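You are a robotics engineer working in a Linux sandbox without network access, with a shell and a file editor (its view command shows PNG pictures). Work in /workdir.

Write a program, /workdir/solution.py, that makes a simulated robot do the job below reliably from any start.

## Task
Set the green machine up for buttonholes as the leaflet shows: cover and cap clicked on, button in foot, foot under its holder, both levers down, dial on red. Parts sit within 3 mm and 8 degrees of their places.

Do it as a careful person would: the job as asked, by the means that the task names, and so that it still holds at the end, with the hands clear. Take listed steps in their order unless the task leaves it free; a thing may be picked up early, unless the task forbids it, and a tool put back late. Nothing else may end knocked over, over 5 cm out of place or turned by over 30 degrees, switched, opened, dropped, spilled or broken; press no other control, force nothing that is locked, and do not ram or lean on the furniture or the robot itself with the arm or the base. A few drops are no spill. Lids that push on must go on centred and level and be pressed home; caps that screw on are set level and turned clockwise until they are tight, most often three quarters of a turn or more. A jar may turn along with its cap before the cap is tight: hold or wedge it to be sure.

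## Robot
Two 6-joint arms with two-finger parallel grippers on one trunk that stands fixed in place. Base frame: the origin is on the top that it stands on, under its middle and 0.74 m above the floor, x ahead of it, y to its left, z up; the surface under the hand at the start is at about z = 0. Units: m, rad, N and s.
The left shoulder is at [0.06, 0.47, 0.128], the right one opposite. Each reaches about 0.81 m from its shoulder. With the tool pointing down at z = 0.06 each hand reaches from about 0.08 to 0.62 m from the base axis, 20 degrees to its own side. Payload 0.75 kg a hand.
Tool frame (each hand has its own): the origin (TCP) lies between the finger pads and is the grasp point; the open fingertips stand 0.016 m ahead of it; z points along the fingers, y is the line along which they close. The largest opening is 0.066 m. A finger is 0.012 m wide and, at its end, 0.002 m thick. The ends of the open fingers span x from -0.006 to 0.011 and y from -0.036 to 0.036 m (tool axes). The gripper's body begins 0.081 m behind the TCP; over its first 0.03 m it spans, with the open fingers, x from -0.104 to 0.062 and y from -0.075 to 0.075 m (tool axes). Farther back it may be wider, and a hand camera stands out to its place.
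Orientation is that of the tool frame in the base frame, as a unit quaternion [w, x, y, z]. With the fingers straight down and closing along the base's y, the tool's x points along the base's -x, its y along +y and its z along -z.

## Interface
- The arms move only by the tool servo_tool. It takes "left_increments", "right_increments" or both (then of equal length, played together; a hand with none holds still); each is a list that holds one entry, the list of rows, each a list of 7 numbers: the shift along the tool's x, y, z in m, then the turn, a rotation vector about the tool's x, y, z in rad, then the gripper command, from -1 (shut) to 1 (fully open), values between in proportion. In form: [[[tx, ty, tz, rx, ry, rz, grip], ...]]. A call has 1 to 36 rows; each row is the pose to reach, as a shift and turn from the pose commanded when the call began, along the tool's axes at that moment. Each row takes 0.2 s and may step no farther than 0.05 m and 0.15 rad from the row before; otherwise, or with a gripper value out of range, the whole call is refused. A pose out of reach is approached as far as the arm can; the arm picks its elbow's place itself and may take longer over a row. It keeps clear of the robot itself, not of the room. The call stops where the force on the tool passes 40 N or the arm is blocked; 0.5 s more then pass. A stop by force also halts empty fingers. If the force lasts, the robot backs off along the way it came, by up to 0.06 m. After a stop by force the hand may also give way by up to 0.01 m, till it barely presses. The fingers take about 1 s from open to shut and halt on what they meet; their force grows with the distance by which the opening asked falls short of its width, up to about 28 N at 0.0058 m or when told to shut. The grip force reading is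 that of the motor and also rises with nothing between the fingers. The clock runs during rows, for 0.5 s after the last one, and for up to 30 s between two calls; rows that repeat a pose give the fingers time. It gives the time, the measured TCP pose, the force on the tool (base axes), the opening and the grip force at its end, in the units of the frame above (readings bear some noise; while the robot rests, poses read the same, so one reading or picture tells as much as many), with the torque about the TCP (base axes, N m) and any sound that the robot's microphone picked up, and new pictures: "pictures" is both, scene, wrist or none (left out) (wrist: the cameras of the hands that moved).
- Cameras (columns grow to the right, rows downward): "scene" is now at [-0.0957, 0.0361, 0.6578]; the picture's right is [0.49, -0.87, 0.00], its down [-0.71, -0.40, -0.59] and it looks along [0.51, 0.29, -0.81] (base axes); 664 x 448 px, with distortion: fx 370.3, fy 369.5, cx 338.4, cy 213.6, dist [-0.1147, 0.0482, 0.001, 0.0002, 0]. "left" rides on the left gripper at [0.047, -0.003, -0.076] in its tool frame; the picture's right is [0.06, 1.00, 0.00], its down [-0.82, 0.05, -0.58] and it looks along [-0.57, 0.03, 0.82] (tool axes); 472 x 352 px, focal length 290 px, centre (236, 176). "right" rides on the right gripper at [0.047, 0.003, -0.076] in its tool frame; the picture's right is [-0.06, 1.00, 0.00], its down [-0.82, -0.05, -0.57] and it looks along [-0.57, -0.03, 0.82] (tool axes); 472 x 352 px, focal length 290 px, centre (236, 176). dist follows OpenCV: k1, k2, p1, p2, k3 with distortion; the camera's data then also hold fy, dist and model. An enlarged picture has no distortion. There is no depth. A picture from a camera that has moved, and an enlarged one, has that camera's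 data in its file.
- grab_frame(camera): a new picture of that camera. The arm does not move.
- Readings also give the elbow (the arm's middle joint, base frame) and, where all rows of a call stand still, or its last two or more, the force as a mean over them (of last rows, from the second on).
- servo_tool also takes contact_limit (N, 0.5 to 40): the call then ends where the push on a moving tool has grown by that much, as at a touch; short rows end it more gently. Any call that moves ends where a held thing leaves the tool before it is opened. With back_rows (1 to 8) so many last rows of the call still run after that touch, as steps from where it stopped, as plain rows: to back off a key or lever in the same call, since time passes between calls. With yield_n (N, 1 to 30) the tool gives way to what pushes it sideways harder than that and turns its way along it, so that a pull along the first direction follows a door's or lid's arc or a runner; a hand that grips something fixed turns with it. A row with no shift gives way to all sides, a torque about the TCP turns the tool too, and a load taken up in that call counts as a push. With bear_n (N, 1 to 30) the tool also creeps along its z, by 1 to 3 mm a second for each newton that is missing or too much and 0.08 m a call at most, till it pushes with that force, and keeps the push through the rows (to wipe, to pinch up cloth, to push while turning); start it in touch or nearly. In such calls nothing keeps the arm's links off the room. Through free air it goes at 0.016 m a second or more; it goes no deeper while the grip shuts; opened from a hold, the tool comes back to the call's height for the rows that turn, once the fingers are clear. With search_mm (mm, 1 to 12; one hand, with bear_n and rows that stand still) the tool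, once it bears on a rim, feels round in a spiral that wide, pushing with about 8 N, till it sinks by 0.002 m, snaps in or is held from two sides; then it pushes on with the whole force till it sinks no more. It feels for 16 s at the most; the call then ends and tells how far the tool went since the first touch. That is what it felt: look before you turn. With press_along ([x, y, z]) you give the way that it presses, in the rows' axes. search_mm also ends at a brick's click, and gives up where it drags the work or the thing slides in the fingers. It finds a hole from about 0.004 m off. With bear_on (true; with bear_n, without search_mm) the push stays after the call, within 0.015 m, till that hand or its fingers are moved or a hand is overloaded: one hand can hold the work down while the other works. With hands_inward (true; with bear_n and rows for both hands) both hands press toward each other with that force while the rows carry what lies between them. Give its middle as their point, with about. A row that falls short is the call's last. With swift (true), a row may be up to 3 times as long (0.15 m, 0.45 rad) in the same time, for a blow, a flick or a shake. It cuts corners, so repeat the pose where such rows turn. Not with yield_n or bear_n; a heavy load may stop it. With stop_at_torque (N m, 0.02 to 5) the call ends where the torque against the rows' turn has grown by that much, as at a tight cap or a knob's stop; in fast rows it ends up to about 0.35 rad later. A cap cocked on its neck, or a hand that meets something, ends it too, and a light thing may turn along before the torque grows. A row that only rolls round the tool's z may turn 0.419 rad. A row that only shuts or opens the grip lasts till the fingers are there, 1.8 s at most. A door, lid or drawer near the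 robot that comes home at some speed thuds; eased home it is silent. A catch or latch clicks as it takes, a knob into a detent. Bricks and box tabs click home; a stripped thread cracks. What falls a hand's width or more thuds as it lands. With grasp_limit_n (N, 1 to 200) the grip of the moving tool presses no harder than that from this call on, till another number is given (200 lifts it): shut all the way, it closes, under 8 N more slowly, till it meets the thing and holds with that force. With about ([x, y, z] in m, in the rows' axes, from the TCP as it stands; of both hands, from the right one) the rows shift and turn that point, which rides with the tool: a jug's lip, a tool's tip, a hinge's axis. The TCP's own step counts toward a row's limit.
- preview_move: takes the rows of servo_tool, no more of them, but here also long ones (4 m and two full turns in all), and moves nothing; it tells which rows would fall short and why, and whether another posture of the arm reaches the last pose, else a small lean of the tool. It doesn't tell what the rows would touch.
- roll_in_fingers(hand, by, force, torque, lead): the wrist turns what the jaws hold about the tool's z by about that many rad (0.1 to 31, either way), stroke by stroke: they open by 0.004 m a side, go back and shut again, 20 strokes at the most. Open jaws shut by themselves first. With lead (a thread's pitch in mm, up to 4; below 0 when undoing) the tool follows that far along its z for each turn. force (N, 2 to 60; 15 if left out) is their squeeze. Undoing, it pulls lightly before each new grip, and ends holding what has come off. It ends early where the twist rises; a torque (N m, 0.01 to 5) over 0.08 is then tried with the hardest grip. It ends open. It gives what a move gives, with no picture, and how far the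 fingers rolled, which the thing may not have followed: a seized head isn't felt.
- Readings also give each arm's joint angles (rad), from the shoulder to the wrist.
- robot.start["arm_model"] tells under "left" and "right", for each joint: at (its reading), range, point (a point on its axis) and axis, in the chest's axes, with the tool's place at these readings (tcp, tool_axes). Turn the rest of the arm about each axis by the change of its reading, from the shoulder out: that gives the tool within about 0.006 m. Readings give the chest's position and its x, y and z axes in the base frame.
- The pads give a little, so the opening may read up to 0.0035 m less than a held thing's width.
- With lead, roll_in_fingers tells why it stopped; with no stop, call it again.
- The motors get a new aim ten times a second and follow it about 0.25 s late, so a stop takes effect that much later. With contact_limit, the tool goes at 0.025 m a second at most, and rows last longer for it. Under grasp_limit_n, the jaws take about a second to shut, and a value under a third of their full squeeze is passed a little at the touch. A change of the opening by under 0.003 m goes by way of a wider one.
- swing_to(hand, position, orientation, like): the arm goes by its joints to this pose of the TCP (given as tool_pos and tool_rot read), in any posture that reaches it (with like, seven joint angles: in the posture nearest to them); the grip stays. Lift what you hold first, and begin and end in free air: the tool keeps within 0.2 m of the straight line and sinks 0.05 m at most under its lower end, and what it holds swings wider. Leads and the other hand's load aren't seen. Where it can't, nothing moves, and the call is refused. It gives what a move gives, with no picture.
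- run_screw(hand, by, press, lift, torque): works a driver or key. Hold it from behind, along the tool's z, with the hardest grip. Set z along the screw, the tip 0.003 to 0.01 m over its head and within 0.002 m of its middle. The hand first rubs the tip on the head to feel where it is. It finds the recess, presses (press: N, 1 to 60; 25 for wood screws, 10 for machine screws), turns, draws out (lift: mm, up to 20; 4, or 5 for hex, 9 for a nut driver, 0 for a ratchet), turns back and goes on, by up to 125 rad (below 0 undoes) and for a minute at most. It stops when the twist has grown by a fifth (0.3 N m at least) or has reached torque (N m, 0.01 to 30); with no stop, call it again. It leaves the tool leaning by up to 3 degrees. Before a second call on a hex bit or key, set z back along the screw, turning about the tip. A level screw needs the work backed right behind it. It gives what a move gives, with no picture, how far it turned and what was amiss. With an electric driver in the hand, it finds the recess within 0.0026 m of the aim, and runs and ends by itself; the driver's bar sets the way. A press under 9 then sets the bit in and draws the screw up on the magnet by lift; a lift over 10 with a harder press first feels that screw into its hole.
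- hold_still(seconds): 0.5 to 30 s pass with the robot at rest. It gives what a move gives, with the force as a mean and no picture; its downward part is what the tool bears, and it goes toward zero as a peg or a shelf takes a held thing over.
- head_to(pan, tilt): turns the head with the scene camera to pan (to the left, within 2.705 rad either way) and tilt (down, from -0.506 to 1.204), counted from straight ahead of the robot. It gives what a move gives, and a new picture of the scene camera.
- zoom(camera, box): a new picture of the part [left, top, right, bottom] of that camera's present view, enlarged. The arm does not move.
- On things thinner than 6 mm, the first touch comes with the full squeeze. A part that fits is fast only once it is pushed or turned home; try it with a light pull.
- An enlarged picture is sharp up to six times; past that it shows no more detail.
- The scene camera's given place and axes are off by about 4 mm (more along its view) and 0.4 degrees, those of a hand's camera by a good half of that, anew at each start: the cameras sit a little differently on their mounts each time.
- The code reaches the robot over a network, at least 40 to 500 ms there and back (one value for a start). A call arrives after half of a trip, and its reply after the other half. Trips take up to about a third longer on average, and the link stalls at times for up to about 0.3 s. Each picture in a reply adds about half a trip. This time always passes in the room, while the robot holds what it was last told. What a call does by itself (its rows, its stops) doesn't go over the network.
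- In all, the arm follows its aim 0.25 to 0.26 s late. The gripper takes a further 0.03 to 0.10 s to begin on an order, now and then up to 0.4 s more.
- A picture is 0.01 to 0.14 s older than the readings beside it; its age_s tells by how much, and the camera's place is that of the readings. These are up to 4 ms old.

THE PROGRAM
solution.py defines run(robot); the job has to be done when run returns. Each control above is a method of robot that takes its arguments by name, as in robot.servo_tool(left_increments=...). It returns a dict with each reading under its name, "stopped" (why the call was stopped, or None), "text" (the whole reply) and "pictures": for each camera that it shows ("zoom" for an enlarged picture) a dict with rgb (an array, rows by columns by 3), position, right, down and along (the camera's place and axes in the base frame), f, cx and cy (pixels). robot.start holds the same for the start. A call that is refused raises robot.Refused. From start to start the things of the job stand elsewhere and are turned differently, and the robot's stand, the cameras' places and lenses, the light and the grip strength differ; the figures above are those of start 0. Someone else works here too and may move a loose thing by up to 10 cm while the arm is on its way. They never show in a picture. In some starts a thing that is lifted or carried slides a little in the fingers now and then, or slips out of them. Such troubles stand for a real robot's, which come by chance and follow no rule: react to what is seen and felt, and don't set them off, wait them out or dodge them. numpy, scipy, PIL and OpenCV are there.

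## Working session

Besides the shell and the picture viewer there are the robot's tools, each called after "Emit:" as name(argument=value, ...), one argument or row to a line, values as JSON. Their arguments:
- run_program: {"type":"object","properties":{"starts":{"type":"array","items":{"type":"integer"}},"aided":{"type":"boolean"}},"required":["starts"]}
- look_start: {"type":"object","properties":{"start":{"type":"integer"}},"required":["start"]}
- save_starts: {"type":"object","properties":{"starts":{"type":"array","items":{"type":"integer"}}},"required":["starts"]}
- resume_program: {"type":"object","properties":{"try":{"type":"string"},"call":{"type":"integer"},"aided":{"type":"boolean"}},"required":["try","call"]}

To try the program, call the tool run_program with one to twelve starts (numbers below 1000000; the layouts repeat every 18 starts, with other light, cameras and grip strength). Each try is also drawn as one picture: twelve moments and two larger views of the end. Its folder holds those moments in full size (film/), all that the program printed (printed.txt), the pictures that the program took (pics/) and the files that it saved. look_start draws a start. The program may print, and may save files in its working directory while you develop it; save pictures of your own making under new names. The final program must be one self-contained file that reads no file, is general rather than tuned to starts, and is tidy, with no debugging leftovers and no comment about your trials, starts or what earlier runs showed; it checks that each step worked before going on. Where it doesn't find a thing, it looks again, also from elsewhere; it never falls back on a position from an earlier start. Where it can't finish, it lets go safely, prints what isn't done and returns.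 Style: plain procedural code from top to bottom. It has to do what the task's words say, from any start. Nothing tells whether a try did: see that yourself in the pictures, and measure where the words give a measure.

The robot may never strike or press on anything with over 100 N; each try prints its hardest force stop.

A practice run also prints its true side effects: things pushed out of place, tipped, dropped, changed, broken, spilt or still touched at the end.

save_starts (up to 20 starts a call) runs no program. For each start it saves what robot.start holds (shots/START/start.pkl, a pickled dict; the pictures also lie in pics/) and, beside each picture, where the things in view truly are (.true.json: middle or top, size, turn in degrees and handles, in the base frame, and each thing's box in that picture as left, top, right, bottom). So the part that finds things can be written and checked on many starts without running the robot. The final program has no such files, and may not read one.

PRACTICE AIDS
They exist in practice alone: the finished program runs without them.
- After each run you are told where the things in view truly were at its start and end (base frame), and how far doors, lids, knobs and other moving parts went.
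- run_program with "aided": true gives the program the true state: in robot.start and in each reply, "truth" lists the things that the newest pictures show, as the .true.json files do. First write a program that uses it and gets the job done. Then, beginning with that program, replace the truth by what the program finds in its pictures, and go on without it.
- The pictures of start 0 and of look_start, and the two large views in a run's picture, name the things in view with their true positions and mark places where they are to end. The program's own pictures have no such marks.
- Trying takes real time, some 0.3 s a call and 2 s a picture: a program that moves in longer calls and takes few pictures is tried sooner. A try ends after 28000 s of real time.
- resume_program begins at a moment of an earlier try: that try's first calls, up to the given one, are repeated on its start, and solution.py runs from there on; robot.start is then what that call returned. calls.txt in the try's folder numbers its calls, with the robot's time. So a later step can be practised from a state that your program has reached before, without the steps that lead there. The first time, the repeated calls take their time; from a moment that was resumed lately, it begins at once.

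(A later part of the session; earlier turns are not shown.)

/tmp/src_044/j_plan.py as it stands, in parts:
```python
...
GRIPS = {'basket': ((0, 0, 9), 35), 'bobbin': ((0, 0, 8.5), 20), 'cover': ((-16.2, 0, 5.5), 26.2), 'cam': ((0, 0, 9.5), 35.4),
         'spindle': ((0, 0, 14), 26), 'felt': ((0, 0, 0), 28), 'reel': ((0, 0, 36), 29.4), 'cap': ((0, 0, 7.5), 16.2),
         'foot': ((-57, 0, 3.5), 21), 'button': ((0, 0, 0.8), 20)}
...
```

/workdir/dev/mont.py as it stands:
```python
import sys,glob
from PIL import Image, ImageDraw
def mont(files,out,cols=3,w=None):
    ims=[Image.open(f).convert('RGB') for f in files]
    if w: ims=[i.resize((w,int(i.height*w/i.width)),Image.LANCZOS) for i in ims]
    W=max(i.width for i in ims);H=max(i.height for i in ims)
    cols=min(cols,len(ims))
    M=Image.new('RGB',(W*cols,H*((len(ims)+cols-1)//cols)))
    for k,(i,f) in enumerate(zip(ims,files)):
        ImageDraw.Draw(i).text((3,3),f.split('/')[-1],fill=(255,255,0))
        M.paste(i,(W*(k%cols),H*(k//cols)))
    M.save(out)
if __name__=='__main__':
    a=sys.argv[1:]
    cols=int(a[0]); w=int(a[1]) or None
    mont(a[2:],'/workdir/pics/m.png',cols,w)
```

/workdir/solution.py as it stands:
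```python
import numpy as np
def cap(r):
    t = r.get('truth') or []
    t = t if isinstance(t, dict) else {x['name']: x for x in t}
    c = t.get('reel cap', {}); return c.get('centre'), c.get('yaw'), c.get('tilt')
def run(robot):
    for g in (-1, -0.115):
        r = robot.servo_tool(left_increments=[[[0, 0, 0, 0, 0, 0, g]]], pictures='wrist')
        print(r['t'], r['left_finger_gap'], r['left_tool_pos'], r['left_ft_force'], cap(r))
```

View /workdir/runs/044_start64/film.png

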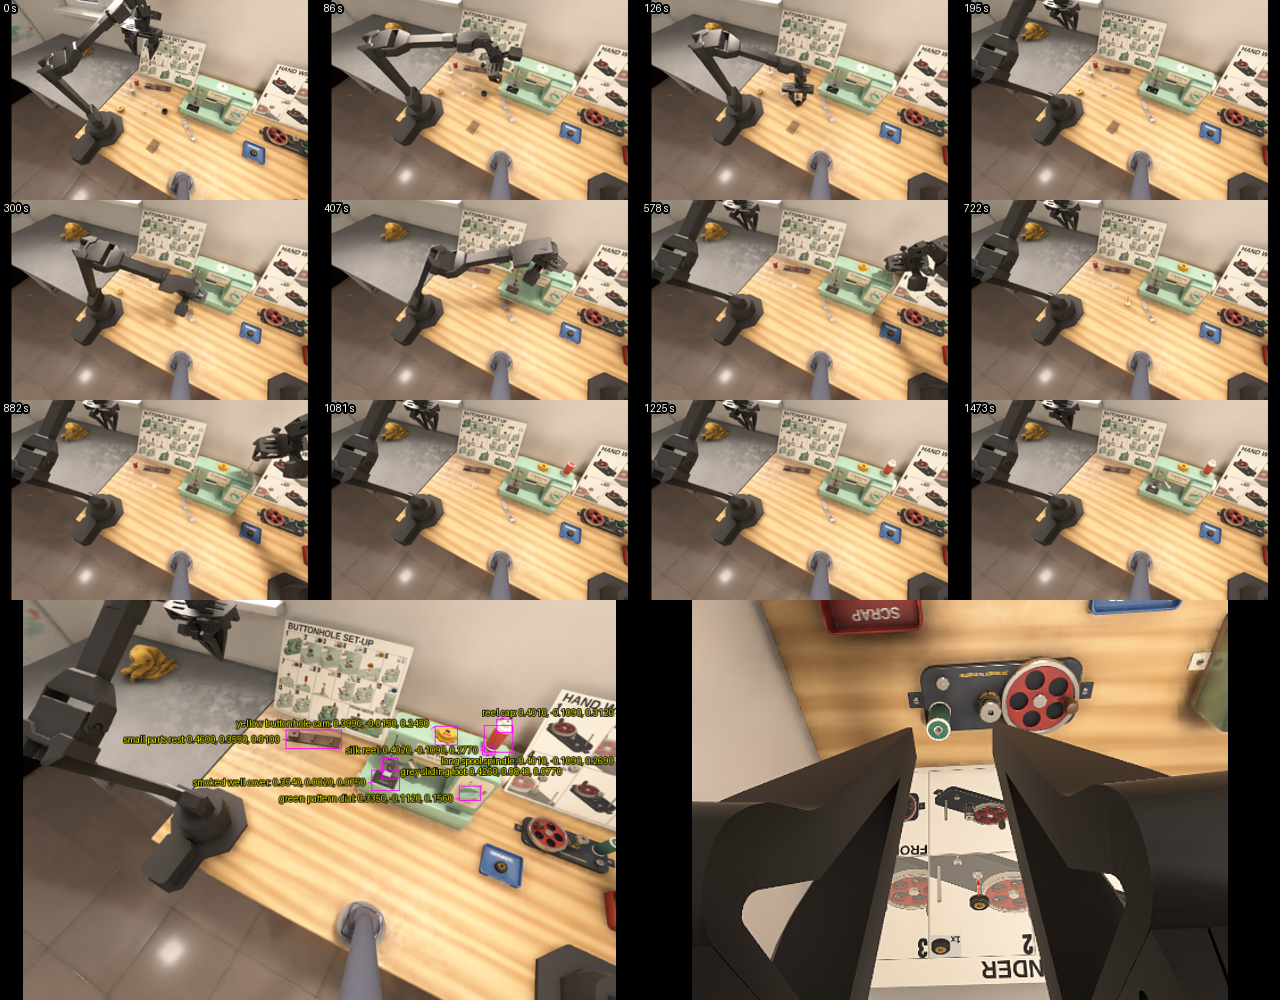

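```bash
cd /workdir; P=runs/044_start64/pics; python dev/mont.py 4 400 $P/265_left.png $P/268_right.png $P/277_right.png $P/292_right.png $P/295_right.png $P/298_right.png $P/306_right.png $P/316_right.png $P/323_right.png $P/384_right.png $P/390_right.png $P/399_right.png
```

```text
(no output)
```

View /workdir/pics/m.png

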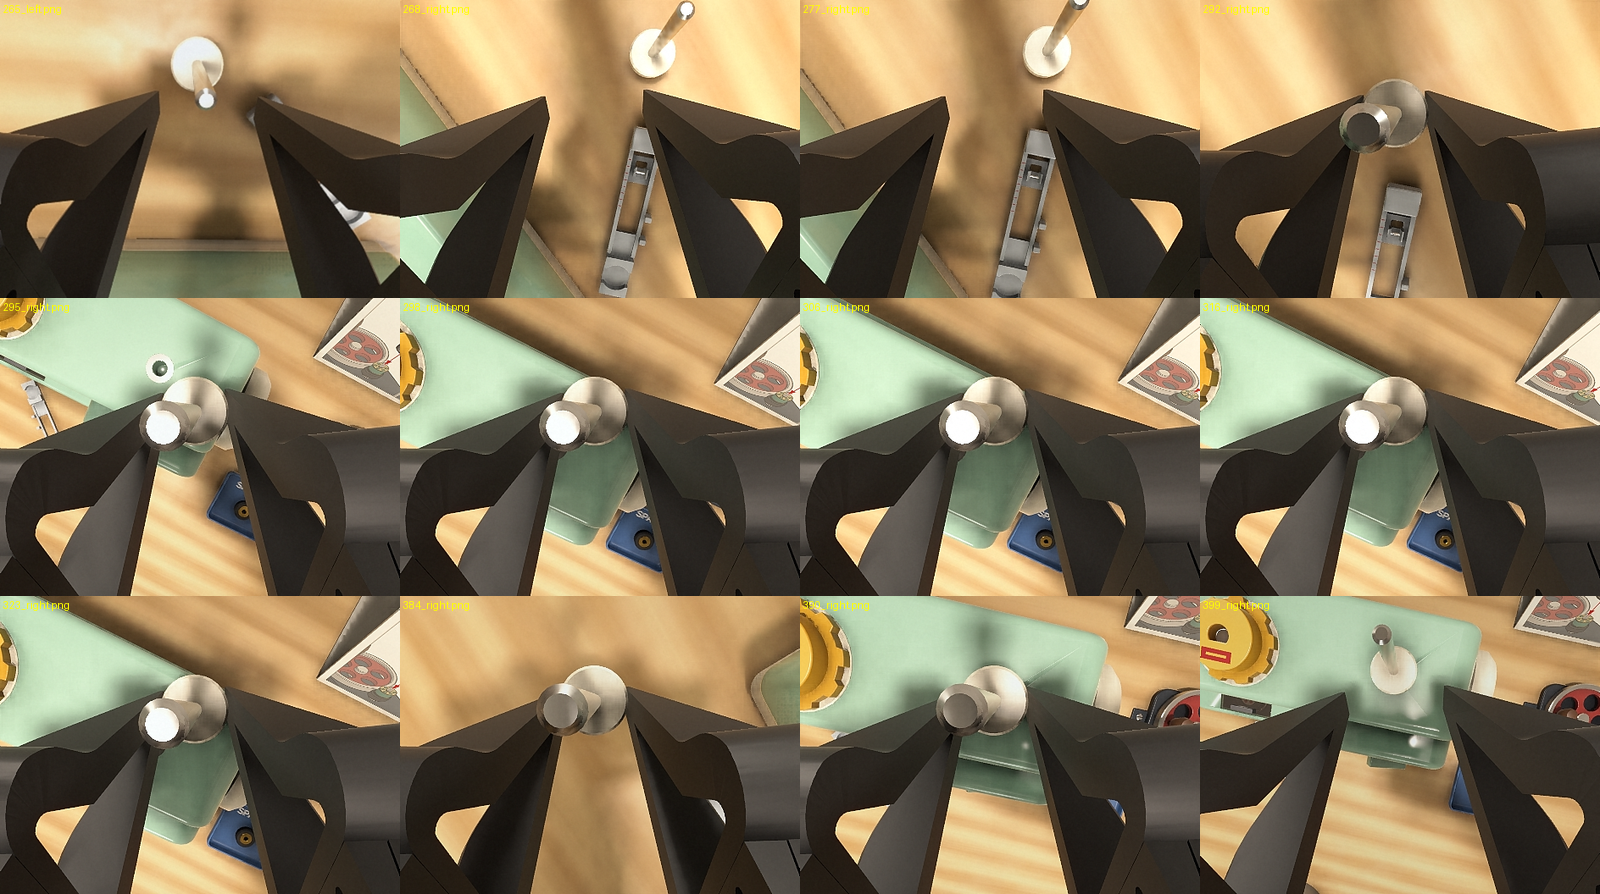

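```bash
cd /workdir; sed -i "s/'cap': ((0, 0, 7.5), 16.2)/'cap': ((0, 0, 9), 16.2)/" src/j_plan.py; cat src/[a-y]_*.py > solution.py; python -m py_compile solution.py; diff /tmp/solution_044.py solution.py; cp solution.py /tmp/solution_048.py; rm -rf /tmp/src_048; cp -r src /tmp/src_048
```

```text
1427c1427
<          'spindle': ((0, 0, 14), 26), 'felt': ((0, 0, 0), 28), 'reel': ((0, 0, 36), 29.4), 'cap': ((0, 0, 7.5), 16.2),
---
>          'spindle': ((0, 0, 14), 26), 'felt': ((0, 0, 0), 28), 'reel': ((0, 0, 36), 29.4), 'cap': ((0, 0, 9), 16.2),
```

Emit:
run_program(
  starts=[78,79,80,81,82,83,84,85,86,87,88,89],
)

```text
start 78: the program ran to its end; ended at 1081 s after 554 calls; force stops 0; side effects: none; picture: runs/048_start78/film.png
truly, at the start (base frame, m): black bobbin basket middle [0.155, 0.236, 0.007], turned 9.0 degrees; plastic bobbin middle [0.489, 0.465, 0.006], turned 74.0 degrees; yellow buttonhole cam middle [0.142, -0.008, 0.008], turned 85.0 degrees; long spool spindle middle [0.079, 0.225, 0.045], turned -59.0 degrees; red felt washer middle [0.348, 0.307, 0.016], turned -72.0 degrees; silk reel middle [0.197, 0.341, 0.027], turned -117.0 degrees; grey sliding foot middle [0.26, 0.185, 0.005], turned -89.0 degrees; coat button middle [0.367, 0.248, 0.017], turned -72.0 degrees; smoked well cover middle [0.104, 0.158, 0.006], turned 23.0 degrees; reel cap middle [0.033, 0.298, 0.008], turned -163.0 degrees; green pattern dial middle [0.285, -0.162, 0.156], turned to -60.0 degrees (shut -60.0, open 60.0); small parts rest middle [0.348, 0.307, 0.01], turned -72.0 degrees; red trip lever middle [0.383, 0.057, 0.132], slid to 0.0 (shut 0.0, open 0.036)
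truly, at the end (base frame, m): yellow buttonhole cam middle [0.349, -0.065, 0.245], turned -89.0 degrees; long spool spindle middle [0.351, -0.159, 0.269], turned -105.0 degrees; silk reel middle [0.351, -0.159, 0.277], turned 78.0 degrees; grey sliding foot middle [0.376, 0.034, 0.077], turned -90.0 degrees; coat button middle [0.426, 0.032, 0.078], turned 132.0 degrees; smoked well cover middle [0.304, 0.031, 0.075], turned -90.0 degrees; reel cap middle [0.351, -0.159, 0.312], turned -49.0 degrees; green pattern dial middle [0.285, -0.162, 0.156], turned to 59.9 degrees (shut -60.0, open 60.0); small parts rest middle [0.348, 0.307, 0.01], turned -72.0 degrees
truly, parts that move: green pattern dial turns from -60 (shut) to 60 (open) degrees: -60 at the start, -60 to 60 on the way, 59.9 at the end; red trip lever slides from 0 (shut) to 36 (open) mm: 0 at the start, 0 to 36 on the way, 36 at the end; cream lifter lever turns from 0 (shut) to 55 (open) degrees: 0 at the start, 0 to 55 on the way, 55 at the end; spare machine foot holder slides from 0 (shut) to 9 (open) mm: 0 at the start, 0 to 9 on the way, 9 at the end

start 79: the program ran to its end; ended at 1216 s after 603 calls; force stops 0; side effects: none; picture: runs/048_start79/film.png
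truly, at the start (base frame, m): black bobbin basket middle [0.254, 0.312, 0.007], turned -179.0 degrees; plastic bobbin middle [0.306, 0.263, 0.006], turned -78.0 degrees; yellow buttonhole cam middle [0.383, 0.157, 0.008], turned 98.0 degrees; long spool spindle middle [0.426, 0.471, 0.045], turned -62.0 degrees; red felt washer middle [0.382, 0.317, 0.016], turned -90.0 degrees; silk reel middle [0.153, 0.047, 0.027], turned -66.0 degrees; grey sliding foot middle [0.231, 0.144, 0.005], turned 27.0 degrees; coat button middle [0.382, 0.254, 0.017], turned -90.0 degrees; smoked well cover middle [0.153, 0.3, 0.006], turned 78.0 degrees; reel cap middle [0.438, 0.246, 0.008], turned -98.0 degrees; green pattern dial middle [0.285, -0.162, 0.156], turned to -60.0 degrees (shut -60.0, open 60.0); red trip lever middle [0.383, 0.057, 0.132], slid to 0.0 (shut 0.0, open 0.036); small parts rest middle [0.382, 0.317, 0.01], turned -90.0 degrees; spare machine foot holder middle [0.353, 0.032, 0.114], slid to 0.0 (shut 0.0, open 0.009); buttonhole leaflet middle [0.576, 0.294, 0.133], turned -91.0 degrees; cream lifter lever middle [0.326, -0.038, 0.153], turned to 0.0 degrees (shut 0.0, open 55.0)
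truly, at the end (base frame, m): yellow buttonhole cam middle [0.349, -0.065, 0.245], turned -88.0 degrees; long spool spindle middle [0.351, -0.159, 0.269], turned 86.0 degrees; red felt washer middle [0.351, -0.159, 0.248], turned 119.0 degrees; silk reel middle [0.351, -0.159, 0.277], turned -126.0 degrees; grey sliding foot middle [0.376, 0.034, 0.077], turned -89.0 degrees; coat button middle [0.425, 0.033, 0.078], turned 142.0 degrees; smoked well cover middle [0.304, 0.031, 0.075], turned -90.0 degrees; reel cap middle [0.351, -0.159, 0.312], turned 7.0 degrees; green pattern dial middle [0.285, -0.162, 0.156], turned to 60.0 degrees (shut -60.0, open 60.0); small parts rest middle [0.382, 0.316, 0.01], turned -90.0 degrees; buttonhole leaflet middle [0.576, 0.294, 0.133], turned -91.0 degrees
truly, parts that move: green pattern dial turns from -60 (shut) to 60 (open) degrees: -60 at the start, -60 to 60 on the way, 60 at the end; red trip lever slides from 0 (shut) to 36 (open) mm: 0 at the start, 0 to 36 on the way, 36 at the end; spare machine foot holder slides from 0 (shut) to 9 (open) mm: 0 at the start, 0 to 9 on the way, 9 at the end; cream lifter lever turns from 0 (shut) to 55 (open) degrees: 0 at the start, 0 to 55 on the way, 55 at the end

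start 80: the program ran to its end; ended at 1219 s after 674 calls; force stops 0; side effects: none; picture: runs/048_start80/film.png
truly, at the start (base frame, m): black bobbin basket middle [0.331, 0.191, 0.007], turned -93.0 degrees; plastic bobbin middle [0.286, 0.357, 0.006], turned -153.0 degrees; yellow buttonhole cam middle [0.251, 0.474, 0.008], turned 10.0 degrees; long spool spindle middle [0.203, 0.274, 0.045], turned 114.0 degrees; red felt washer middle [0.365, 0.32, 0.016], turned -96.0 degrees; silk reel middle [0.395, 0.129, 0.027], turned -137.0 degrees; grey sliding foot middle [0.213, 0.114, 0.005], turned -72.0 degrees; coat button middle [0.358, 0.258, 0.017], turned -96.0 degrees; smoked well cover middle [0.281, 0.28, 0.006], turned 84.0 degrees; reel cap middle [0.165, 0.342, 0.008], turned -1.0 degrees; green pattern dial middle [0.285, -0.162, 0.156], turned to -60.0 degrees (shut -60.0, open 60.0); red trip lever middle [0.383, 0.057, 0.132], slid to 0.0 (shut 0.0, open 0.036); small parts rest middle [0.365, 0.32, 0.01], turned -96.0 degrees; spare machine foot holder middle [0.353, 0.032, 0.114], slid to 0.0 (shut 0.0, open 0.009); buttonhole leaflet middle [0.56, 0.292, 0.133], turned -87.0 degrees; cream lifter lever middle [0.326, -0.038, 0.153], turned to 0.0 degrees (shut 0.0, open 55.0)
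truly, at the end (base frame, m): yellow buttonhole cam middle [0.349, -0.065, 0.245], turned -90.0 degrees; long spool spindle middle [0.351, -0.158, 0.269], turned -48.0 degrees; red felt washer middle [0.352, -0.159, 0.248], turned 109.0 degrees; silk reel middle [0.352, -0.159, 0.277], turned 36.0 degrees; grey sliding foot middle [0.376, 0.034, 0.077], turned -90.0 degrees; coat button middle [0.426, 0.032, 0.078], turned 118.0 degrees; smoked well cover middle [0.304, 0.032, 0.075], turned -90.0 degrees; reel cap middle [0.351, -0.158, 0.312], turned -149.0 degrees; green pattern dial middle [0.285, -0.162, 0.156], turned to 59.9 degrees (shut -60.0, open 60.0); small parts rest middle [0.365, 0.32, 0.01], turned -96.0 degrees; buttonhole leaflet middle [0.56, 0.292, 0.133], turned -87.0 degrees
truly, parts that move: green pattern dial turns from -60 (shut) to 60 (open) degrees: -60 at the start, -60 to 60 on the way, 59.9 at the end; red trip lever slides from 0 (shut) to 36 (open) mm: 0 at the start, 0 to 36 on the way, 36 at the end; spare machine foot holder slides from 0 (shut) to 9 (open) mm: 0 at the start, 0 to 9 on the way, 9 at the end; cream lifter lever turns from 0 (shut) to 55 (open) degrees: 0 at the start, 0 to 55 on the way, 55 at the end

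start 81: the program ran to its end; ended at 1081 s after 575 calls; force stops 0; side effects: none; picture: runs/048_start81/film.png
truly, at the start (base frame, m): black bobbin basket middle [0.228, 0.374, 0.007], turned 93.0 degrees; plastic bobbin middle [0.154, 0.172, 0.006], turned 171.0 degrees; yellow buttonhole cam middle [0.383, 0.462, 0.008], turned -167.0 degrees; long spool spindle middle [0.166, 0.052, 0.045], turned -25.0 degrees; red felt washer middle [0.37, 0.306, 0.016], turned -103.0 degrees; silk reel middle [0.242, 0.059, 0.027], turned -65.0 degrees; grey sliding foot middle [0.233, 0.124, 0.005], turned 89.0 degrees; coat button middle [0.355, 0.245, 0.017], turned -103.0 degrees; smoked well cover middle [0.068, 0.303, 0.006], turned -87.0 degrees; reel cap middle [0.227, 0.192, 0.008], turned 13.0 degrees; green pattern dial middle [0.285, -0.162, 0.156], turned to -60.0 degrees (shut -60.0, open 60.0); red trip lever middle [0.383, 0.057, 0.132], slid to 0.0 (shut 0.0, open 0.036); small parts rest middle [0.37, 0.306, 0.01], turned -103.0 degrees; spare machine foot holder middle [0.353, 0.032, 0.114], slid to 0.0 (shut 0.0, open 0.009); buttonhole leaflet middle [0.555, 0.259, 0.133], turned -96.0 degrees; cream lifter lever middle [0.326, -0.038, 0.153], turned to 0.0 degrees (shut 0.0, open 55.0)
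truly, at the end (base frame, m): yellow buttonhole cam middle [0.349, -0.065, 0.245], turned -90.0 degrees; long spool spindle middle [0.351, -0.158, 0.269], turned -91.0 degrees; silk reel middle [0.351, -0.159, 0.277], turned -22.0 degrees; grey sliding foot middle [0.376, 0.034, 0.077], turned -90.0 degrees; coat button middle [0.426, 0.032, 0.078], turned 155.0 degrees; smoked well cover middle [0.304, 0.032, 0.075], turned -90.0 degrees; reel cap middle [0.351, -0.158, 0.312], turned -47.0 degrees; green pattern dial middle [0.285, -0.162, 0.156], turned to 60.0 degrees (shut -60.0, open 60.0); small parts rest middle [0.37, 0.306, 0.01], turned -103.0 degrees; buttonhole leaflet middle [0.555, 0.259, 0.133], turned -96.0 degrees
truly, parts that move: green pattern dial turns from -60 (shut) to 60 (open) degrees: -60 at the start, -60 to 60 on the way, 60 at the end; red trip lever slides from 0 (shut) to 36 (open) mm: 0 at the start, 0 to 36 on the way, 36 at the end; spare machine foot holder slides from 0 (shut) to 9 (open) mm: 0 at the start, 0 to 9 on the way, 9 at the end; cream lifter lever turns from 0 (shut) to 55 (open) degrees: 0 at the start, 0 to 55 on the way, 55 at the end

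start 82: the program ran to its end; ended at 1920 s after 1000 calls; force stops 0; side effects: none; picture: runs/048_start82/film.png
truly, at the start (base frame, m): black bobbin basket middle [0.305, 0.224, 0.007], turned -138.0 degrees; plastic bobbin middle [0.25, 0.334, 0.006], turned 72.0 degrees; yellow buttonhole cam middle [0.204, 0.469, 0.008], turned 76.0 degrees; long spool spindle middle [0.353, 0.486, 0.045], turned 71.0 degrees; red felt washer middle [0.46, 0.355, 0.016], turned -75.0 degrees; silk reel middle [0.422, 0.495, 0.027], turned 53.0 degrees; grey sliding foot middle [0.259, 0.066, 0.005], turned -44.0 degrees; coat button middle [0.476, 0.295, 0.017], turned -75.0 degrees; smoked well cover middle [0.1, 0.188, 0.006], turned -8.0 degrees; reel cap middle [0.33, 0.303, 0.008], turned 81.0 degrees; red trip lever middle [0.433, 0.107, 0.132], slid to 0.0 (shut 0.0, open 0.036); green pattern dial middle [0.335, -0.112, 0.156], turned to -60.0 degrees (shut -60.0, open 60.0); spare machine foot holder middle [0.403, 0.082, 0.114], slid to 0.0 (shut 0.0, open 0.009); cream lifter lever middle [0.376, 0.012, 0.153], turned to 0.0 degrees (shut 0.0, open 55.0); small parts rest middle [0.46, 0.355, 0.01], turned -75.0 degrees
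truly, at the end (base frame, m): yellow buttonhole cam middle [0.399, -0.014, 0.245], turned -90.0 degrees; long spool spindle middle [0.401, -0.108, 0.269], turned -127.0 degrees; silk reel middle [0.401, -0.108, 0.277], turned -142.0 degrees; grey sliding foot middle [0.426, 0.083, 0.077], turned -90.0 degrees; coat button middle [0.476, 0.082, 0.077], turned 138.0 degrees; smoked well cover middle [0.354, 0.081, 0.076], turned -90.0 degrees; reel cap middle [0.401, -0.108, 0.312], turned -139.0 degrees; small parts rest middle [0.46, 0.355, 0.01], turned -75.0 degrees; green pattern dial middle [0.335, -0.112, 0.156], turned to 60.0 degrees (shut -60.0, open 60.0)
truly, parts that move: red trip lever slides from 0 (shut) to 36 (open) mm: 0 at the start, 0 to 36 on the way, 36 at the end; green pattern dial turns from -60 (shut) to 60 (open) degrees: -60 at the start, -60 to 60 on the way, 60 at the end; spare machine foot holder slides from 0 (shut) to 9 (open) mm: 0 at the start, 0 to 9 on the way, 8.9 at the end; cream lifter lever turns from 0 (shut) to 55 (open) degrees: 0 at the start, 0 to 55 on the way, 54.4 at the end
the cap does not seem to sit right
the cap does not seem to sit right
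the cap does not seem to sit right
cap: the cap does not sit right
the cap does not seem to sit right
cap: the cap slipped out of the fingers
cap: the cap is not where it was
cap: the cap is not where it was
cap: the cap is not where it was
the cap shows nowhere on the table and is sought on the machine

start 83: the program ran to its end; ended at 1127 s after 616 calls; force stops 0; side effects: none; picture: runs/048_start83/film.png
truly, at the start (base frame, m): black bobbin basket middle [0.199, 0.386, 0.007], turned 137.0 degrees; plastic bobbin middle [0.203, 0.252, 0.006], turned -173.0 degrees; yellow buttonhole cam middle [0.31, 0.392, 0.008], turned -90.0 degrees; long spool spindle middle [0.255, 0.403, 0.045], turned 7.0 degrees; red felt washer middle [0.391, 0.318, 0.016], turned -87.0 degrees; silk reel middle [0.163, 0.323, 0.027], turned 15.0 degrees; grey sliding foot middle [0.231, 0.158, 0.005], turned 104.0 degrees; coat button middle [0.394, 0.256, 0.017], turned -87.0 degrees; smoked well cover middle [0.363, 0.463, 0.006], turned -8.0 degrees; reel cap middle [0.371, 0.176, 0.008], turned -164.0 degrees; green pattern dial middle [0.285, -0.162, 0.156], turned to -60.0 degrees (shut -60.0, open 60.0); red trip lever middle [0.383, 0.057, 0.132], slid to 0.0 (shut 0.0, open 0.036); spare machine foot holder middle [0.353, 0.032, 0.114], slid to 0.0 (shut 0.0, open 0.009); small parts rest middle [0.391, 0.318, 0.01], turned -87.0 degrees; buttonhole leaflet middle [0.554, 0.208, 0.133], turned -86.0 degrees; cream lifter lever middle [0.326, -0.038, 0.153], turned to 0.0 degrees (shut 0.0, open 55.0)
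truly, at the end (base frame, m): yellow buttonhole cam middle [0.349, -0.064, 0.245], turned -89.0 degrees; long spool spindle middle [0.351, -0.158, 0.269], turned -142.0 degrees; red felt washer middle [0.352, -0.158, 0.248], turned 19.0 degrees; silk reel middle [0.352, -0.159, 0.277], turned -135.0 degrees; grey sliding foot middle [0.376, 0.033, 0.077], turned -90.0 degrees; coat button middle [0.426, 0.031, 0.078], turned 146.0 degrees; smoked well cover middle [0.304, 0.031, 0.075], turned -90.0 degrees; reel cap middle [0.351, -0.158, 0.312], turned -55.0 degrees; green pattern dial middle [0.285, -0.162, 0.156], turned to 60.0 degrees (shut -60.0, open 60.0); small parts rest middle [0.391, 0.318, 0.01], turned -87.0 degrees
truly, parts that move: green pattern dial turns from -60 (shut) to 60 (open) degrees: -60 at the start, -60 to 60 on the way, 60 at the end; red trip lever slides from 0 (shut) to 36 (open) mm: 0 at the start, 0 to 36 on the way, 36 at the end; spare machine foot holder slides from 0 (shut) to 9 (open) mm: 0 at the start, 0 to 9 on the way, 9 at the end; cream lifter lever turns from 0 (shut) to 55 (open) degrees: 0 at the start, 0 to 55 on the way, 55 at the end

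start 84: the program ran to its end; ended at 1274 s after 683 calls; force stops 0; side effects: none; picture: runs/048_start84/film.png
truly, at the start (base frame, m): black bobbin basket middle [0.41, 0.481, 0.007], turned 64.0 degrees; plastic bobbin middle [0.224, 0.252, 0.006], turned -32.0 degrees; yellow buttonhole cam middle [0.214, 0.422, 0.008], turned -78.0 degrees; long spool spindle middle [0.139, 0.201, 0.047], turned -45.0 degrees; red felt washer middle [0.382, 0.296, 0.016], turned -86.0 degrees; silk reel middle [0.442, 0.288, 0.027], turned 84.0 degrees; grey sliding foot middle [0.196, 0.314, 0.005], turned 83.0 degrees; coat button middle [0.386, 0.234, 0.017], turned -86.0 degrees; smoked well cover middle [0.133, 0.195, 0.006], turned -54.0 degrees; reel cap middle [0.216, 0.126, 0.008], turned 101.0 degrees; green pattern dial middle [0.285, -0.162, 0.156], turned to -60.0 degrees (shut -60.0, open 60.0); red trip lever middle [0.383, 0.057, 0.132], slid to 0.0 (shut 0.0, open 0.036); small parts rest middle [0.382, 0.296, 0.01], turned -86.0 degrees; spare machine foot holder middle [0.353, 0.032, 0.114], slid to 0.0 (shut 0.0, open 0.009); buttonhole leaflet middle [0.571, 0.312, 0.133], turned -90.0 degrees; cream lifter lever middle [0.326, -0.038, 0.153], turned to 0.0 degrees (shut 0.0, open 55.0)
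truly, at the end (base frame, m): yellow buttonhole cam middle [0.349, -0.064, 0.245], turned -89.0 degrees; long spool spindle middle [0.351, -0.158, 0.269], turned 104.0 degrees; silk reel middle [0.352, -0.159, 0.277], turned 54.0 degrees; grey sliding foot middle [0.376, 0.033, 0.077], turned -90.0 degrees; coat button middle [0.425, 0.032, 0.077], turned -43.0 degrees; smoked well cover middle [0.304, 0.032, 0.076], turned -90.0 degrees; reel cap middle [0.351, -0.158, 0.312], turned 130.0 degrees; green pattern dial middle [0.285, -0.162, 0.156], turned to 60.0 degrees (shut -60.0, open 60.0); small parts rest middle [0.382, 0.296, 0.01], turned -86.0 degrees; buttonhole leaflet middle [0.571, 0.312, 0.133], turned -90.0 degrees
truly, parts that move: green pattern dial turns from -60 (shut) to 60 (open) degrees: -60 at the start, -60 to 60 on the way, 60 at the end; red trip lever slides from 0 (shut) to 36 (open) mm: 0 at the start, 0 to 36 on the way, 36 at the end; spare machine foot holder slides from 0 (shut) to 9 (open) mm: 0 at the start, 0 to 9 on the way, 8.9 at the end; cream lifter lever turns from 0 (shut) to 55 (open) degrees: 0 at the start, 0 to 55 on the way, 54.3 at the end
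button: the button lies askew in the fingers

start 85: the program ran to its end; ended at 1333 s after 700 calls; force stops 0; side effects: none; picture: runs/048_start85/film.png
truly, at the start (base frame, m): black bobbin basket middle [0.173, 0.315, 0.007], turned 40.0 degrees; plastic bobbin middle [0.284, 0.388, 0.006], turned 81.0 degrees; yellow buttonhole cam middle [0.044, 0.322, 0.008], turned 32.0 degrees; long spool spindle middle [0.335, 0.472, 0.045], turned -157.0 degrees; red felt washer middle [0.373, 0.333, 0.016], turned -80.0 degrees; silk reel middle [0.237, 0.321, 0.027], turned 94.0 degrees; grey sliding foot middle [0.203, 0.114, 0.005], turned 91.0 degrees; coat button middle [0.384, 0.272, 0.017], turned -80.0 degrees; smoked well cover middle [0.363, 0.161, 0.006], turned 11.0 degrees; reel cap middle [0.185, 0.211, 0.008], turned -101.0 degrees; green pattern dial middle [0.285, -0.162, 0.156], turned to -60.0 degrees (shut -60.0, open 60.0); small parts rest middle [0.373, 0.333, 0.01], turned -80.0 degrees; red trip lever middle [0.383, 0.057, 0.132], slid to 0.0 (shut 0.0, open 0.036); buttonhole leaflet middle [0.554, 0.278, 0.133], turned -90.0 degrees; spare machine foot holder middle [0.353, 0.032, 0.114], slid to 0.0 (shut 0.0, open 0.009)
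truly, at the end (base frame, m): yellow buttonhole cam middle [0.349, -0.064, 0.245], turned -90.0 degrees; long spool spindle middle [0.351, -0.159, 0.269], turned 18.0 degrees; red felt washer middle [0.351, -0.159, 0.248], turned 108.0 degrees; silk reel middle [0.351, -0.159, 0.277], turned -72.0 degrees; grey sliding foot middle [0.376, 0.034, 0.077], turned -90.0 degrees; coat button middle [0.425, 0.032, 0.078], turned 143.0 degrees; smoked well cover middle [0.304, 0.031, 0.075], turned -90.0 degrees; reel cap middle [0.351, -0.159, 0.312], turned -132.0 degrees; green pattern dial middle [0.285, -0.162, 0.156], turned to 60.0 degrees (shut -60.0, open 60.0); small parts rest middle [0.373, 0.333, 0.01], turned -80.0 degrees; buttonhole leaflet middle [0.554, 0.278, 0.133], turned -90.0 degrees
truly, parts that move: green pattern dial turns from -60 (shut) to 60 (open) degrees: -60 at the start, -60 to 60 on the way, 60 at the end; red trip lever slides from 0 (shut) to 36 (open) mm: 0 at the start, 0 to 36 on the way, 36 at the end; spare machine foot holder slides from 0 (shut) to 9 (open) mm: 0 at the start, 0 to 9 on the way, 9 at the end; cream lifter lever turns from 0 (shut) to 55 (open) degrees: 0 at the start, 0 to 55 on the way, 54.9 at the end

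start 86: the program ran to its end; ended at 1559 s after 780 calls; force stops 0; side effects: none; picture: runs/048_start86/film.png
truly, at the start (base frame, m): black bobbin basket middle [0.229, 0.181, 0.007], turned 141.0 degrees; plastic bobbin middle [0.062, 0.262, 0.006], turned 52.0 degrees; yellow buttonhole cam middle [0.22, 0.333, 0.008], turned -65.0 degrees; long spool spindle middle [0.289, 0.226, 0.045], turned 24.0 degrees; red felt washer middle [0.414, 0.344, 0.016], turned -89.0 degrees; silk reel middle [0.251, 0.454, 0.027], turned 180.0 degrees; grey sliding foot middle [0.366, 0.161, 0.005], turned 90.0 degrees; coat button middle [0.415, 0.282, 0.017], turned -89.0 degrees; smoked well cover middle [0.121, 0.101, 0.006], turned 78.0 degrees; reel cap middle [0.033, 0.349, 0.008], turned -40.0 degrees; green pattern dial middle [0.285, -0.162, 0.156], turned to -60.0 degrees (shut -60.0, open 60.0); red trip lever middle [0.383, 0.057, 0.132], slid to 0.0 (shut 0.0, open 0.036); small parts rest middle [0.414, 0.344, 0.01], turned -89.0 degrees; spare machine foot holder middle [0.353, 0.032, 0.114], slid to 0.0 (shut 0.0, open 0.009); buttonhole leaflet middle [0.556, 0.297, 0.133], turned -89.0 degrees; cream lifter lever middle [0.326, -0.038, 0.153], turned to 0.0 degrees (shut 0.0, open 55.0)
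truly, at the end (base frame, m): yellow buttonhole cam middle [0.349, -0.064, 0.245], turned -90.0 degrees; long spool spindle middle [0.351, -0.158, 0.269], turned -166.0 degrees; red felt washer middle [0.351, -0.158, 0.248], turned 1.0 degrees; silk reel middle [0.352, -0.158, 0.277], turned -1.0 degrees; grey sliding foot middle [0.376, 0.033, 0.077], turned -90.0 degrees; coat button middle [0.426, 0.031, 0.078], turned 143.0 degrees; smoked well cover middle [0.304, 0.031, 0.075], turned -90.0 degrees; reel cap middle [0.351, -0.158, 0.312], turned 154.0 degrees; green pattern dial middle [0.285, -0.162, 0.156], turned to 60.0 degrees (shut -60.0, open 60.0); small parts rest middle [0.414, 0.344, 0.01], turned -89.0 degrees; buttonhole leaflet middle [0.556, 0.297, 0.133], turned -89.0 degrees
truly, parts that move: green pattern dial turns from -60 (shut) to 60 (open) degrees: -60 at the start, -60 to 60 on the way, 60 at the end; red trip lever slides from 0 (shut) to 36 (open) mm: 0 at the start, 0 to 36 on the way, 36 at the end; spare machine foot holder slides from 0 (shut) to 9 (open) mm: 0 at the start, 0 to 9 on the way, 9 at the end; cream lifter lever turns from 0 (shut) to 55 (open) degrees: 0 at the start, 0 to 55 on the way, 55 at the end
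the cap does not seem to sit right

start 87: the program ran to its end; ended at 1085 s after 576 calls; force stops 0; side effects: none; picture: runs/048_start87/film.png
truly, at the start (base frame, m): black bobbin basket middle [0.078, 0.281, 0.007], turned -56.0 degrees; plastic bobbin middle [0.175, 0.271, 0.006], turned -153.0 degrees; yellow buttonhole cam middle [0.371, 0.464, 0.008], turned -40.0 degrees; red felt washer middle [0.382, 0.299, 0.016], turned -73.0 degrees; silk reel middle [0.065, 0.344, 0.027], turned 111.0 degrees; grey sliding foot middle [0.247, 0.21, 0.005], turned -93.0 degrees; coat button middle [0.399, 0.24, 0.017], turned -73.0 degrees; smoked well cover middle [0.267, 0.456, 0.006], turned -67.0 degrees; reel cap middle [0.161, 0.092, 0.008], turned -25.0 degrees; green pattern dial middle [0.285, -0.162, 0.156], turned to -60.0 degrees (shut -60.0, open 60.0); red trip lever middle [0.383, 0.057, 0.132], slid to 0.0 (shut 0.0, open 0.036); spare machine foot holder middle [0.353, 0.032, 0.114], slid to 0.0 (shut 0.0, open 0.009); small parts rest middle [0.382, 0.299, 0.01], turned -73.0 degrees; cream lifter lever middle [0.326, -0.038, 0.153], turned to 0.0 degrees (shut 0.0, open 55.0); buttonhole leaflet middle [0.583, 0.304, 0.133], turned -90.0 degrees
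truly, at the end (base frame, m): yellow buttonhole cam middle [0.349, -0.065, 0.245], turned -89.0 degrees; long spool spindle middle [0.351, -0.159, 0.269], turned -74.0 degrees; red felt washer middle [0.352, -0.159, 0.248], turned 131.0 degrees; silk reel middle [0.352, -0.159, 0.277], turned 96.0 degrees; grey sliding foot middle [0.377, 0.033, 0.077], turned -91.0 degrees; coat button middle [0.426, 0.03, 0.078], turned 139.0 degrees; smoked well cover middle [0.304, 0.031, 0.075], turned -90.0 degrees; reel cap middle [0.351, -0.159, 0.312], turned -53.0 degrees; green pattern dial middle [0.285, -0.162, 0.156], turned to 60.0 degrees (shut -60.0, open 60.0); small parts rest middle [0.382, 0.299, 0.01], turned -73.0 degrees; buttonhole leaflet middle [0.583, 0.304, 0.133], turned -90.0 degrees
truly, parts that move: green pattern dial turns from -60 (shut) to 60 (open) degrees: -60 at the start, -60 to 60 on the way, 60 at the end; red trip lever slides from 0 (shut) to 36 (open) mm: 0 at the start, 0 to 36 on the way, 36 at the end; spare machine foot holder slides from 0 (shut) to 9 (open) mm: 0 at the start, 0 to 9 on the way, 9 at the end; cream lifter lever turns from 0 (shut) to 55 (open) degrees: 0 at the start, 0 to 55 on the way, 55 at the end

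start 88: the program ran to its end; ended at 1147 s after 624 calls; force stops 0; side effects: none; picture: runs/048_start88/film.png
truly, at the start (base frame, m): black bobbin basket middle [0.245, 0.124, 0.007], turned 70.0 degrees; plastic bobbin middle [0.348, 0.215, 0.006], turned -46.0 degrees; yellow buttonhole cam middle [0.08, 0.19, 0.008], turned -3.0 degrees; long spool spindle middle [0.281, 0.392, 0.045], turned -23.0 degrees; red felt washer middle [0.432, 0.317, 0.016], turned -90.0 degrees; silk reel middle [0.199, 0.046, 0.027], turned 84.0 degrees; grey sliding foot middle [0.184, 0.437, 0.005], turned -8.0 degrees; coat button middle [0.432, 0.254, 0.017], turned -90.0 degrees; smoked well cover middle [0.156, 0.19, 0.006], turned -83.0 degrees; reel cap middle [0.183, -0.018, 0.008], turned 8.0 degrees; green pattern dial middle [0.335, -0.162, 0.156], turned to -60.0 degrees (shut -60.0, open 60.0); red trip lever middle [0.433, 0.057, 0.132], slid to 0.0 (shut 0.0, open 0.036); small parts rest middle [0.432, 0.317, 0.01], turned -90.0 degrees; spare machine foot holder middle [0.403, 0.032, 0.114], slid to 0.0 (shut 0.0, open 0.009); cream lifter lever middle [0.376, -0.038, 0.153], turned to 0.0 degrees (shut 0.0, open 55.0); buttonhole leaflet middle [0.6, 0.285, 0.133], turned -98.0 degrees
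truly, at the end (base frame, m): yellow buttonhole cam middle [0.399, -0.064, 0.245], turned -90.0 degrees; long spool spindle middle [0.401, -0.159, 0.269], turned 165.0 degrees; red felt washer middle [0.401, -0.159, 0.248], turned -30.0 degrees; silk reel middle [0.401, -0.159, 0.277], turned 143.0 degrees; grey sliding foot middle [0.426, 0.034, 0.077], turned -90.0 degrees; coat button middle [0.475, 0.031, 0.078], turned 151.0 degrees; smoked well cover middle [0.354, 0.031, 0.075], turned -90.0 degrees; reel cap middle [0.401, -0.159, 0.312], turned 143.0 degrees; green pattern dial middle [0.335, -0.162, 0.156], turned to 60.0 degrees (shut -60.0, open 60.0); small parts rest middle [0.432, 0.316, 0.01], turned -90.0 degrees
truly, parts that move: green pattern dial turns from -60 (shut) to 60 (open) degrees: -60 at the start, -60 to 60 on the way, 60 at the end; red trip lever slides from 0 (shut) to 36 (open) mm: 0 at the start, 0 to 36 on the way, 36 at the end; spare machine foot holder slides from 0 (shut) to 9 (open) mm: 0 at the start, 0 to 9 on the way, 9 at the end; cream lifter lever turns from 0 (shut) to 55 (open) degrees: 0 at the start, 0 to 55 on the way, 55 at the end
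felt: the felt is not where it was

start 89: the program ran to its end; ended at 1113 s after 538 calls; force stops 0; side effects: none; picture: runs/048_start89/film.png
truly, at the start (base frame, m): black bobbin basket middle [0.07, 0.343, 0.007], turned 19.0 degrees; plastic bobbin middle [0.411, 0.426, 0.006], turned 87.0 degrees; yellow buttonhole cam middle [0.276, 0.394, 0.008], turned -35.0 degrees; long spool spindle middle [0.154, 0.083, 0.045], turned 0.0 degrees; red felt washer middle [0.381, 0.303, 0.016], turned -81.0 degrees; silk reel middle [0.264, 0.268, 0.027], turned -96.0 degrees; grey sliding foot middle [0.342, 0.165, 0.005], turned 77.0 degrees; coat button middle [0.391, 0.242, 0.017], turned -81.0 degrees; smoked well cover middle [0.163, 0.178, 0.006], turned 2.0 degrees; reel cap middle [0.382, 0.475, 0.008], turned -154.0 degrees; green pattern dial middle [0.285, -0.162, 0.156], turned to -60.0 degrees (shut -60.0, open 60.0); small parts rest middle [0.381, 0.303, 0.01], turned -81.0 degrees; red trip lever middle [0.383, 0.057, 0.132], slid to 0.0 (shut 0.0, open 0.036); buttonhole leaflet middle [0.577, 0.308, 0.133], turned -91.0 degrees; spare machine foot holder middle [0.353, 0.032, 0.114], slid to 0.0 (shut 0.0, open 0.009)
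truly, at the end (base frame, m): yellow buttonhole cam middle [0.349, -0.064, 0.245], turned -90.0 degrees; long spool spindle middle [0.173, -0.159, 0.009], turned -60.0 degrees; red felt washer middle [0.381, 0.303, 0.016], turned -81.0 degrees; silk reel middle [0.264, 0.268, 0.027], turned -96.0 degrees; grey sliding foot middle [0.342, 0.165, 0.005], turned 77.0 degrees; coat button middle [0.391, 0.242, 0.017], turned -81.0 degrees; smoked well cover middle [0.304, 0.031, 0.076], turned -90.0 degrees; reel cap middle [0.382, 0.475, 0.008], turned -154.0 degrees; green pattern dial middle [0.285, -0.162, 0.156], turned to -60.0 degrees (shut -60.0, open 60.0); small parts rest middle [0.381, 0.303, 0.01], turned -81.0 degrees; buttonhole leaflet middle [0.577, 0.308, 0.133], turned -91.0 degrees
truly, parts that move: green pattern dial turns from -60 (shut) to 60 (open) degrees: -60 at the start, -60 to -60 on the way, -60 at the end; red trip lever slides from 0 (shut) to 36 (open) mm: 0 at the start, 0 to 0 on the way, 0 at the end; spare machine foot holder slides from 0 (shut) to 9 (open) mm: 0 at the start, 0 to 0 on the way, 0 at the end; cream lifter lever turns from 0 (shut) to 55 (open) degrees: 0 at the start, 0 to 0 on the way, 0 at the end
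the spindle does not seem to sit right
the spindle does not seem to sit right
the spindle does not seem to sit right
spindle: the spindle is not where it was
spindle: the spindle is not where it was
spindle: the spindle is not where it was
the spindle shows nowhere on the table and is sought on the machine
spindle: the spindle is not where it was
spindle: the spindle is not where it was
spindle: the spindle is not where it was
spindle: the spindle is not where it was
Stopped: the step with the spindle kept failing. Not done: spindle, felt, reel, cap, foot, lifter, button, trip, dial.
```

```bash
cd /workdir; cmp solution.py /tmp/solution_048.py; for s in 89 82 86; do echo "-- $s"; grep "head_to" runs/048_start$s/calls.txt | awk '{printf "%s ", $1}'; echo; done; ls runs/048_start89/pics/*.png | sed 's/.*\///' | awk -F_ '$1>=180 && $1<=470' | grep -v zoom | tr '\n' ' '; echo; ls runs/048_start82/pics/*.png | sed 's/.*\///' | sort -n | awk -F_ '$1>=400 && $1<=960' | grep -v zoom | tr '\n' ' '
```

```text
-- 89
1 31 69 111 181 247 397 434 454 477 497 519 
-- 82
1 24 82 114 188 227 290 356 423 621 699 722 745 768 839 920 
-- 86
1 21 78 114 186 252 316 410 477 613 711 
181_left.png 184_left.png 196_left.png 209_scene.png 215_left.png 217_left.png 219_left.png 228_left.png 230_left.png 239_left.png 241_left.png 243_left.png 258_left.png 261_left.png 264_left.png 277_left.png 280_scene.png 286_right.png 288_right.png 306_right.png 310_right.png 314_right.png 327_right.png 329_right.png 331_right.png 348_right.png 350_right.png 353_right.png 365_right.png 367_right.png 378_right.png 381_right.png 384_right.png 393_right.png 395_right.png 412_right.png 414_right.png 417_right.png 432_right.png 434_right.png 437_scene.png 443_left.png 445_left.png 447_left.png 449_left.png 451_left.png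 453_left.png 455_left.png 459_right.png 462_right.png 467_left.png 470_left.png 
401_left.png 403_left.png 411_left.png 415_left.png 424_left.png 427_right.png 429_right.png 440_right.png 442_right.png 445_right.png 462_right.png 465_scene.png 471_left.png 473_left.png 484_left.png 486_left.png 495_left.png 498_right.png 500_right.png 512_right.png 515_right.png 518_right.png 530_right.png 546_right.png 548_right.png 576_right.png 578_right.png 582_right.png 593_right.png 595_right.png 611_right.png 613_right.png 616_right.png 625_right.png 627_right.png 645_right.png 647_right.png 650_right.png 666_right.png 669_scene.png 676_right.png 694_right.png 696_right.png 699_right.png 713_right.png 715_right.png 733_right.png 736_right.png 740_left.png 744_left.png 746_left.png 749_scene.png 755_left.png 757_left.png 759_left.png 761_left.png 763_left.png 765_left.png 768_right.png 772_scene.png 778_left.png 780_left.png 782_left.png 784_left.png 786_left.png 788_left.png 791_right.png 795_scene.png 801_left.png 803_left.png 805_left.png 807_left.png 809_left.png 811_left.png 814_right.png 818_scene.png 824_left.png 826_left.png 828_left.png 830_left.png 832_left.png 834_left.png 837_right.png 854_right.png 856_right.png 859_right.png 873_right.png 890_scene.png 896_left.png 898_left.png 910_left.png 912_left.png 919_left.png 921_left.png 923_left.png 936_left.png 938_left.png 941_left.png 943_left.png 954_left.png 957_left.png 
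```

```bash
cd /workdir; P=runs/048_start89/pics; python dev/mont.py 4 400 $(for n in 306 310 314 327 329 331 353 365 367 384 393 395 412 417 432 434; do echo $P/${n}_right.png; done); cp pics/m.png pics/m89.png; P=runs/048_start82/pics; python dev/mont.py 4 400 $(for n in 462 518 530 546 548 576 582 593 595 625 666 713 715 733 837 873; do echo $P/${n}_right.png; done); cp pics/m.png pics/m82.png
```

```text
(no output)
```

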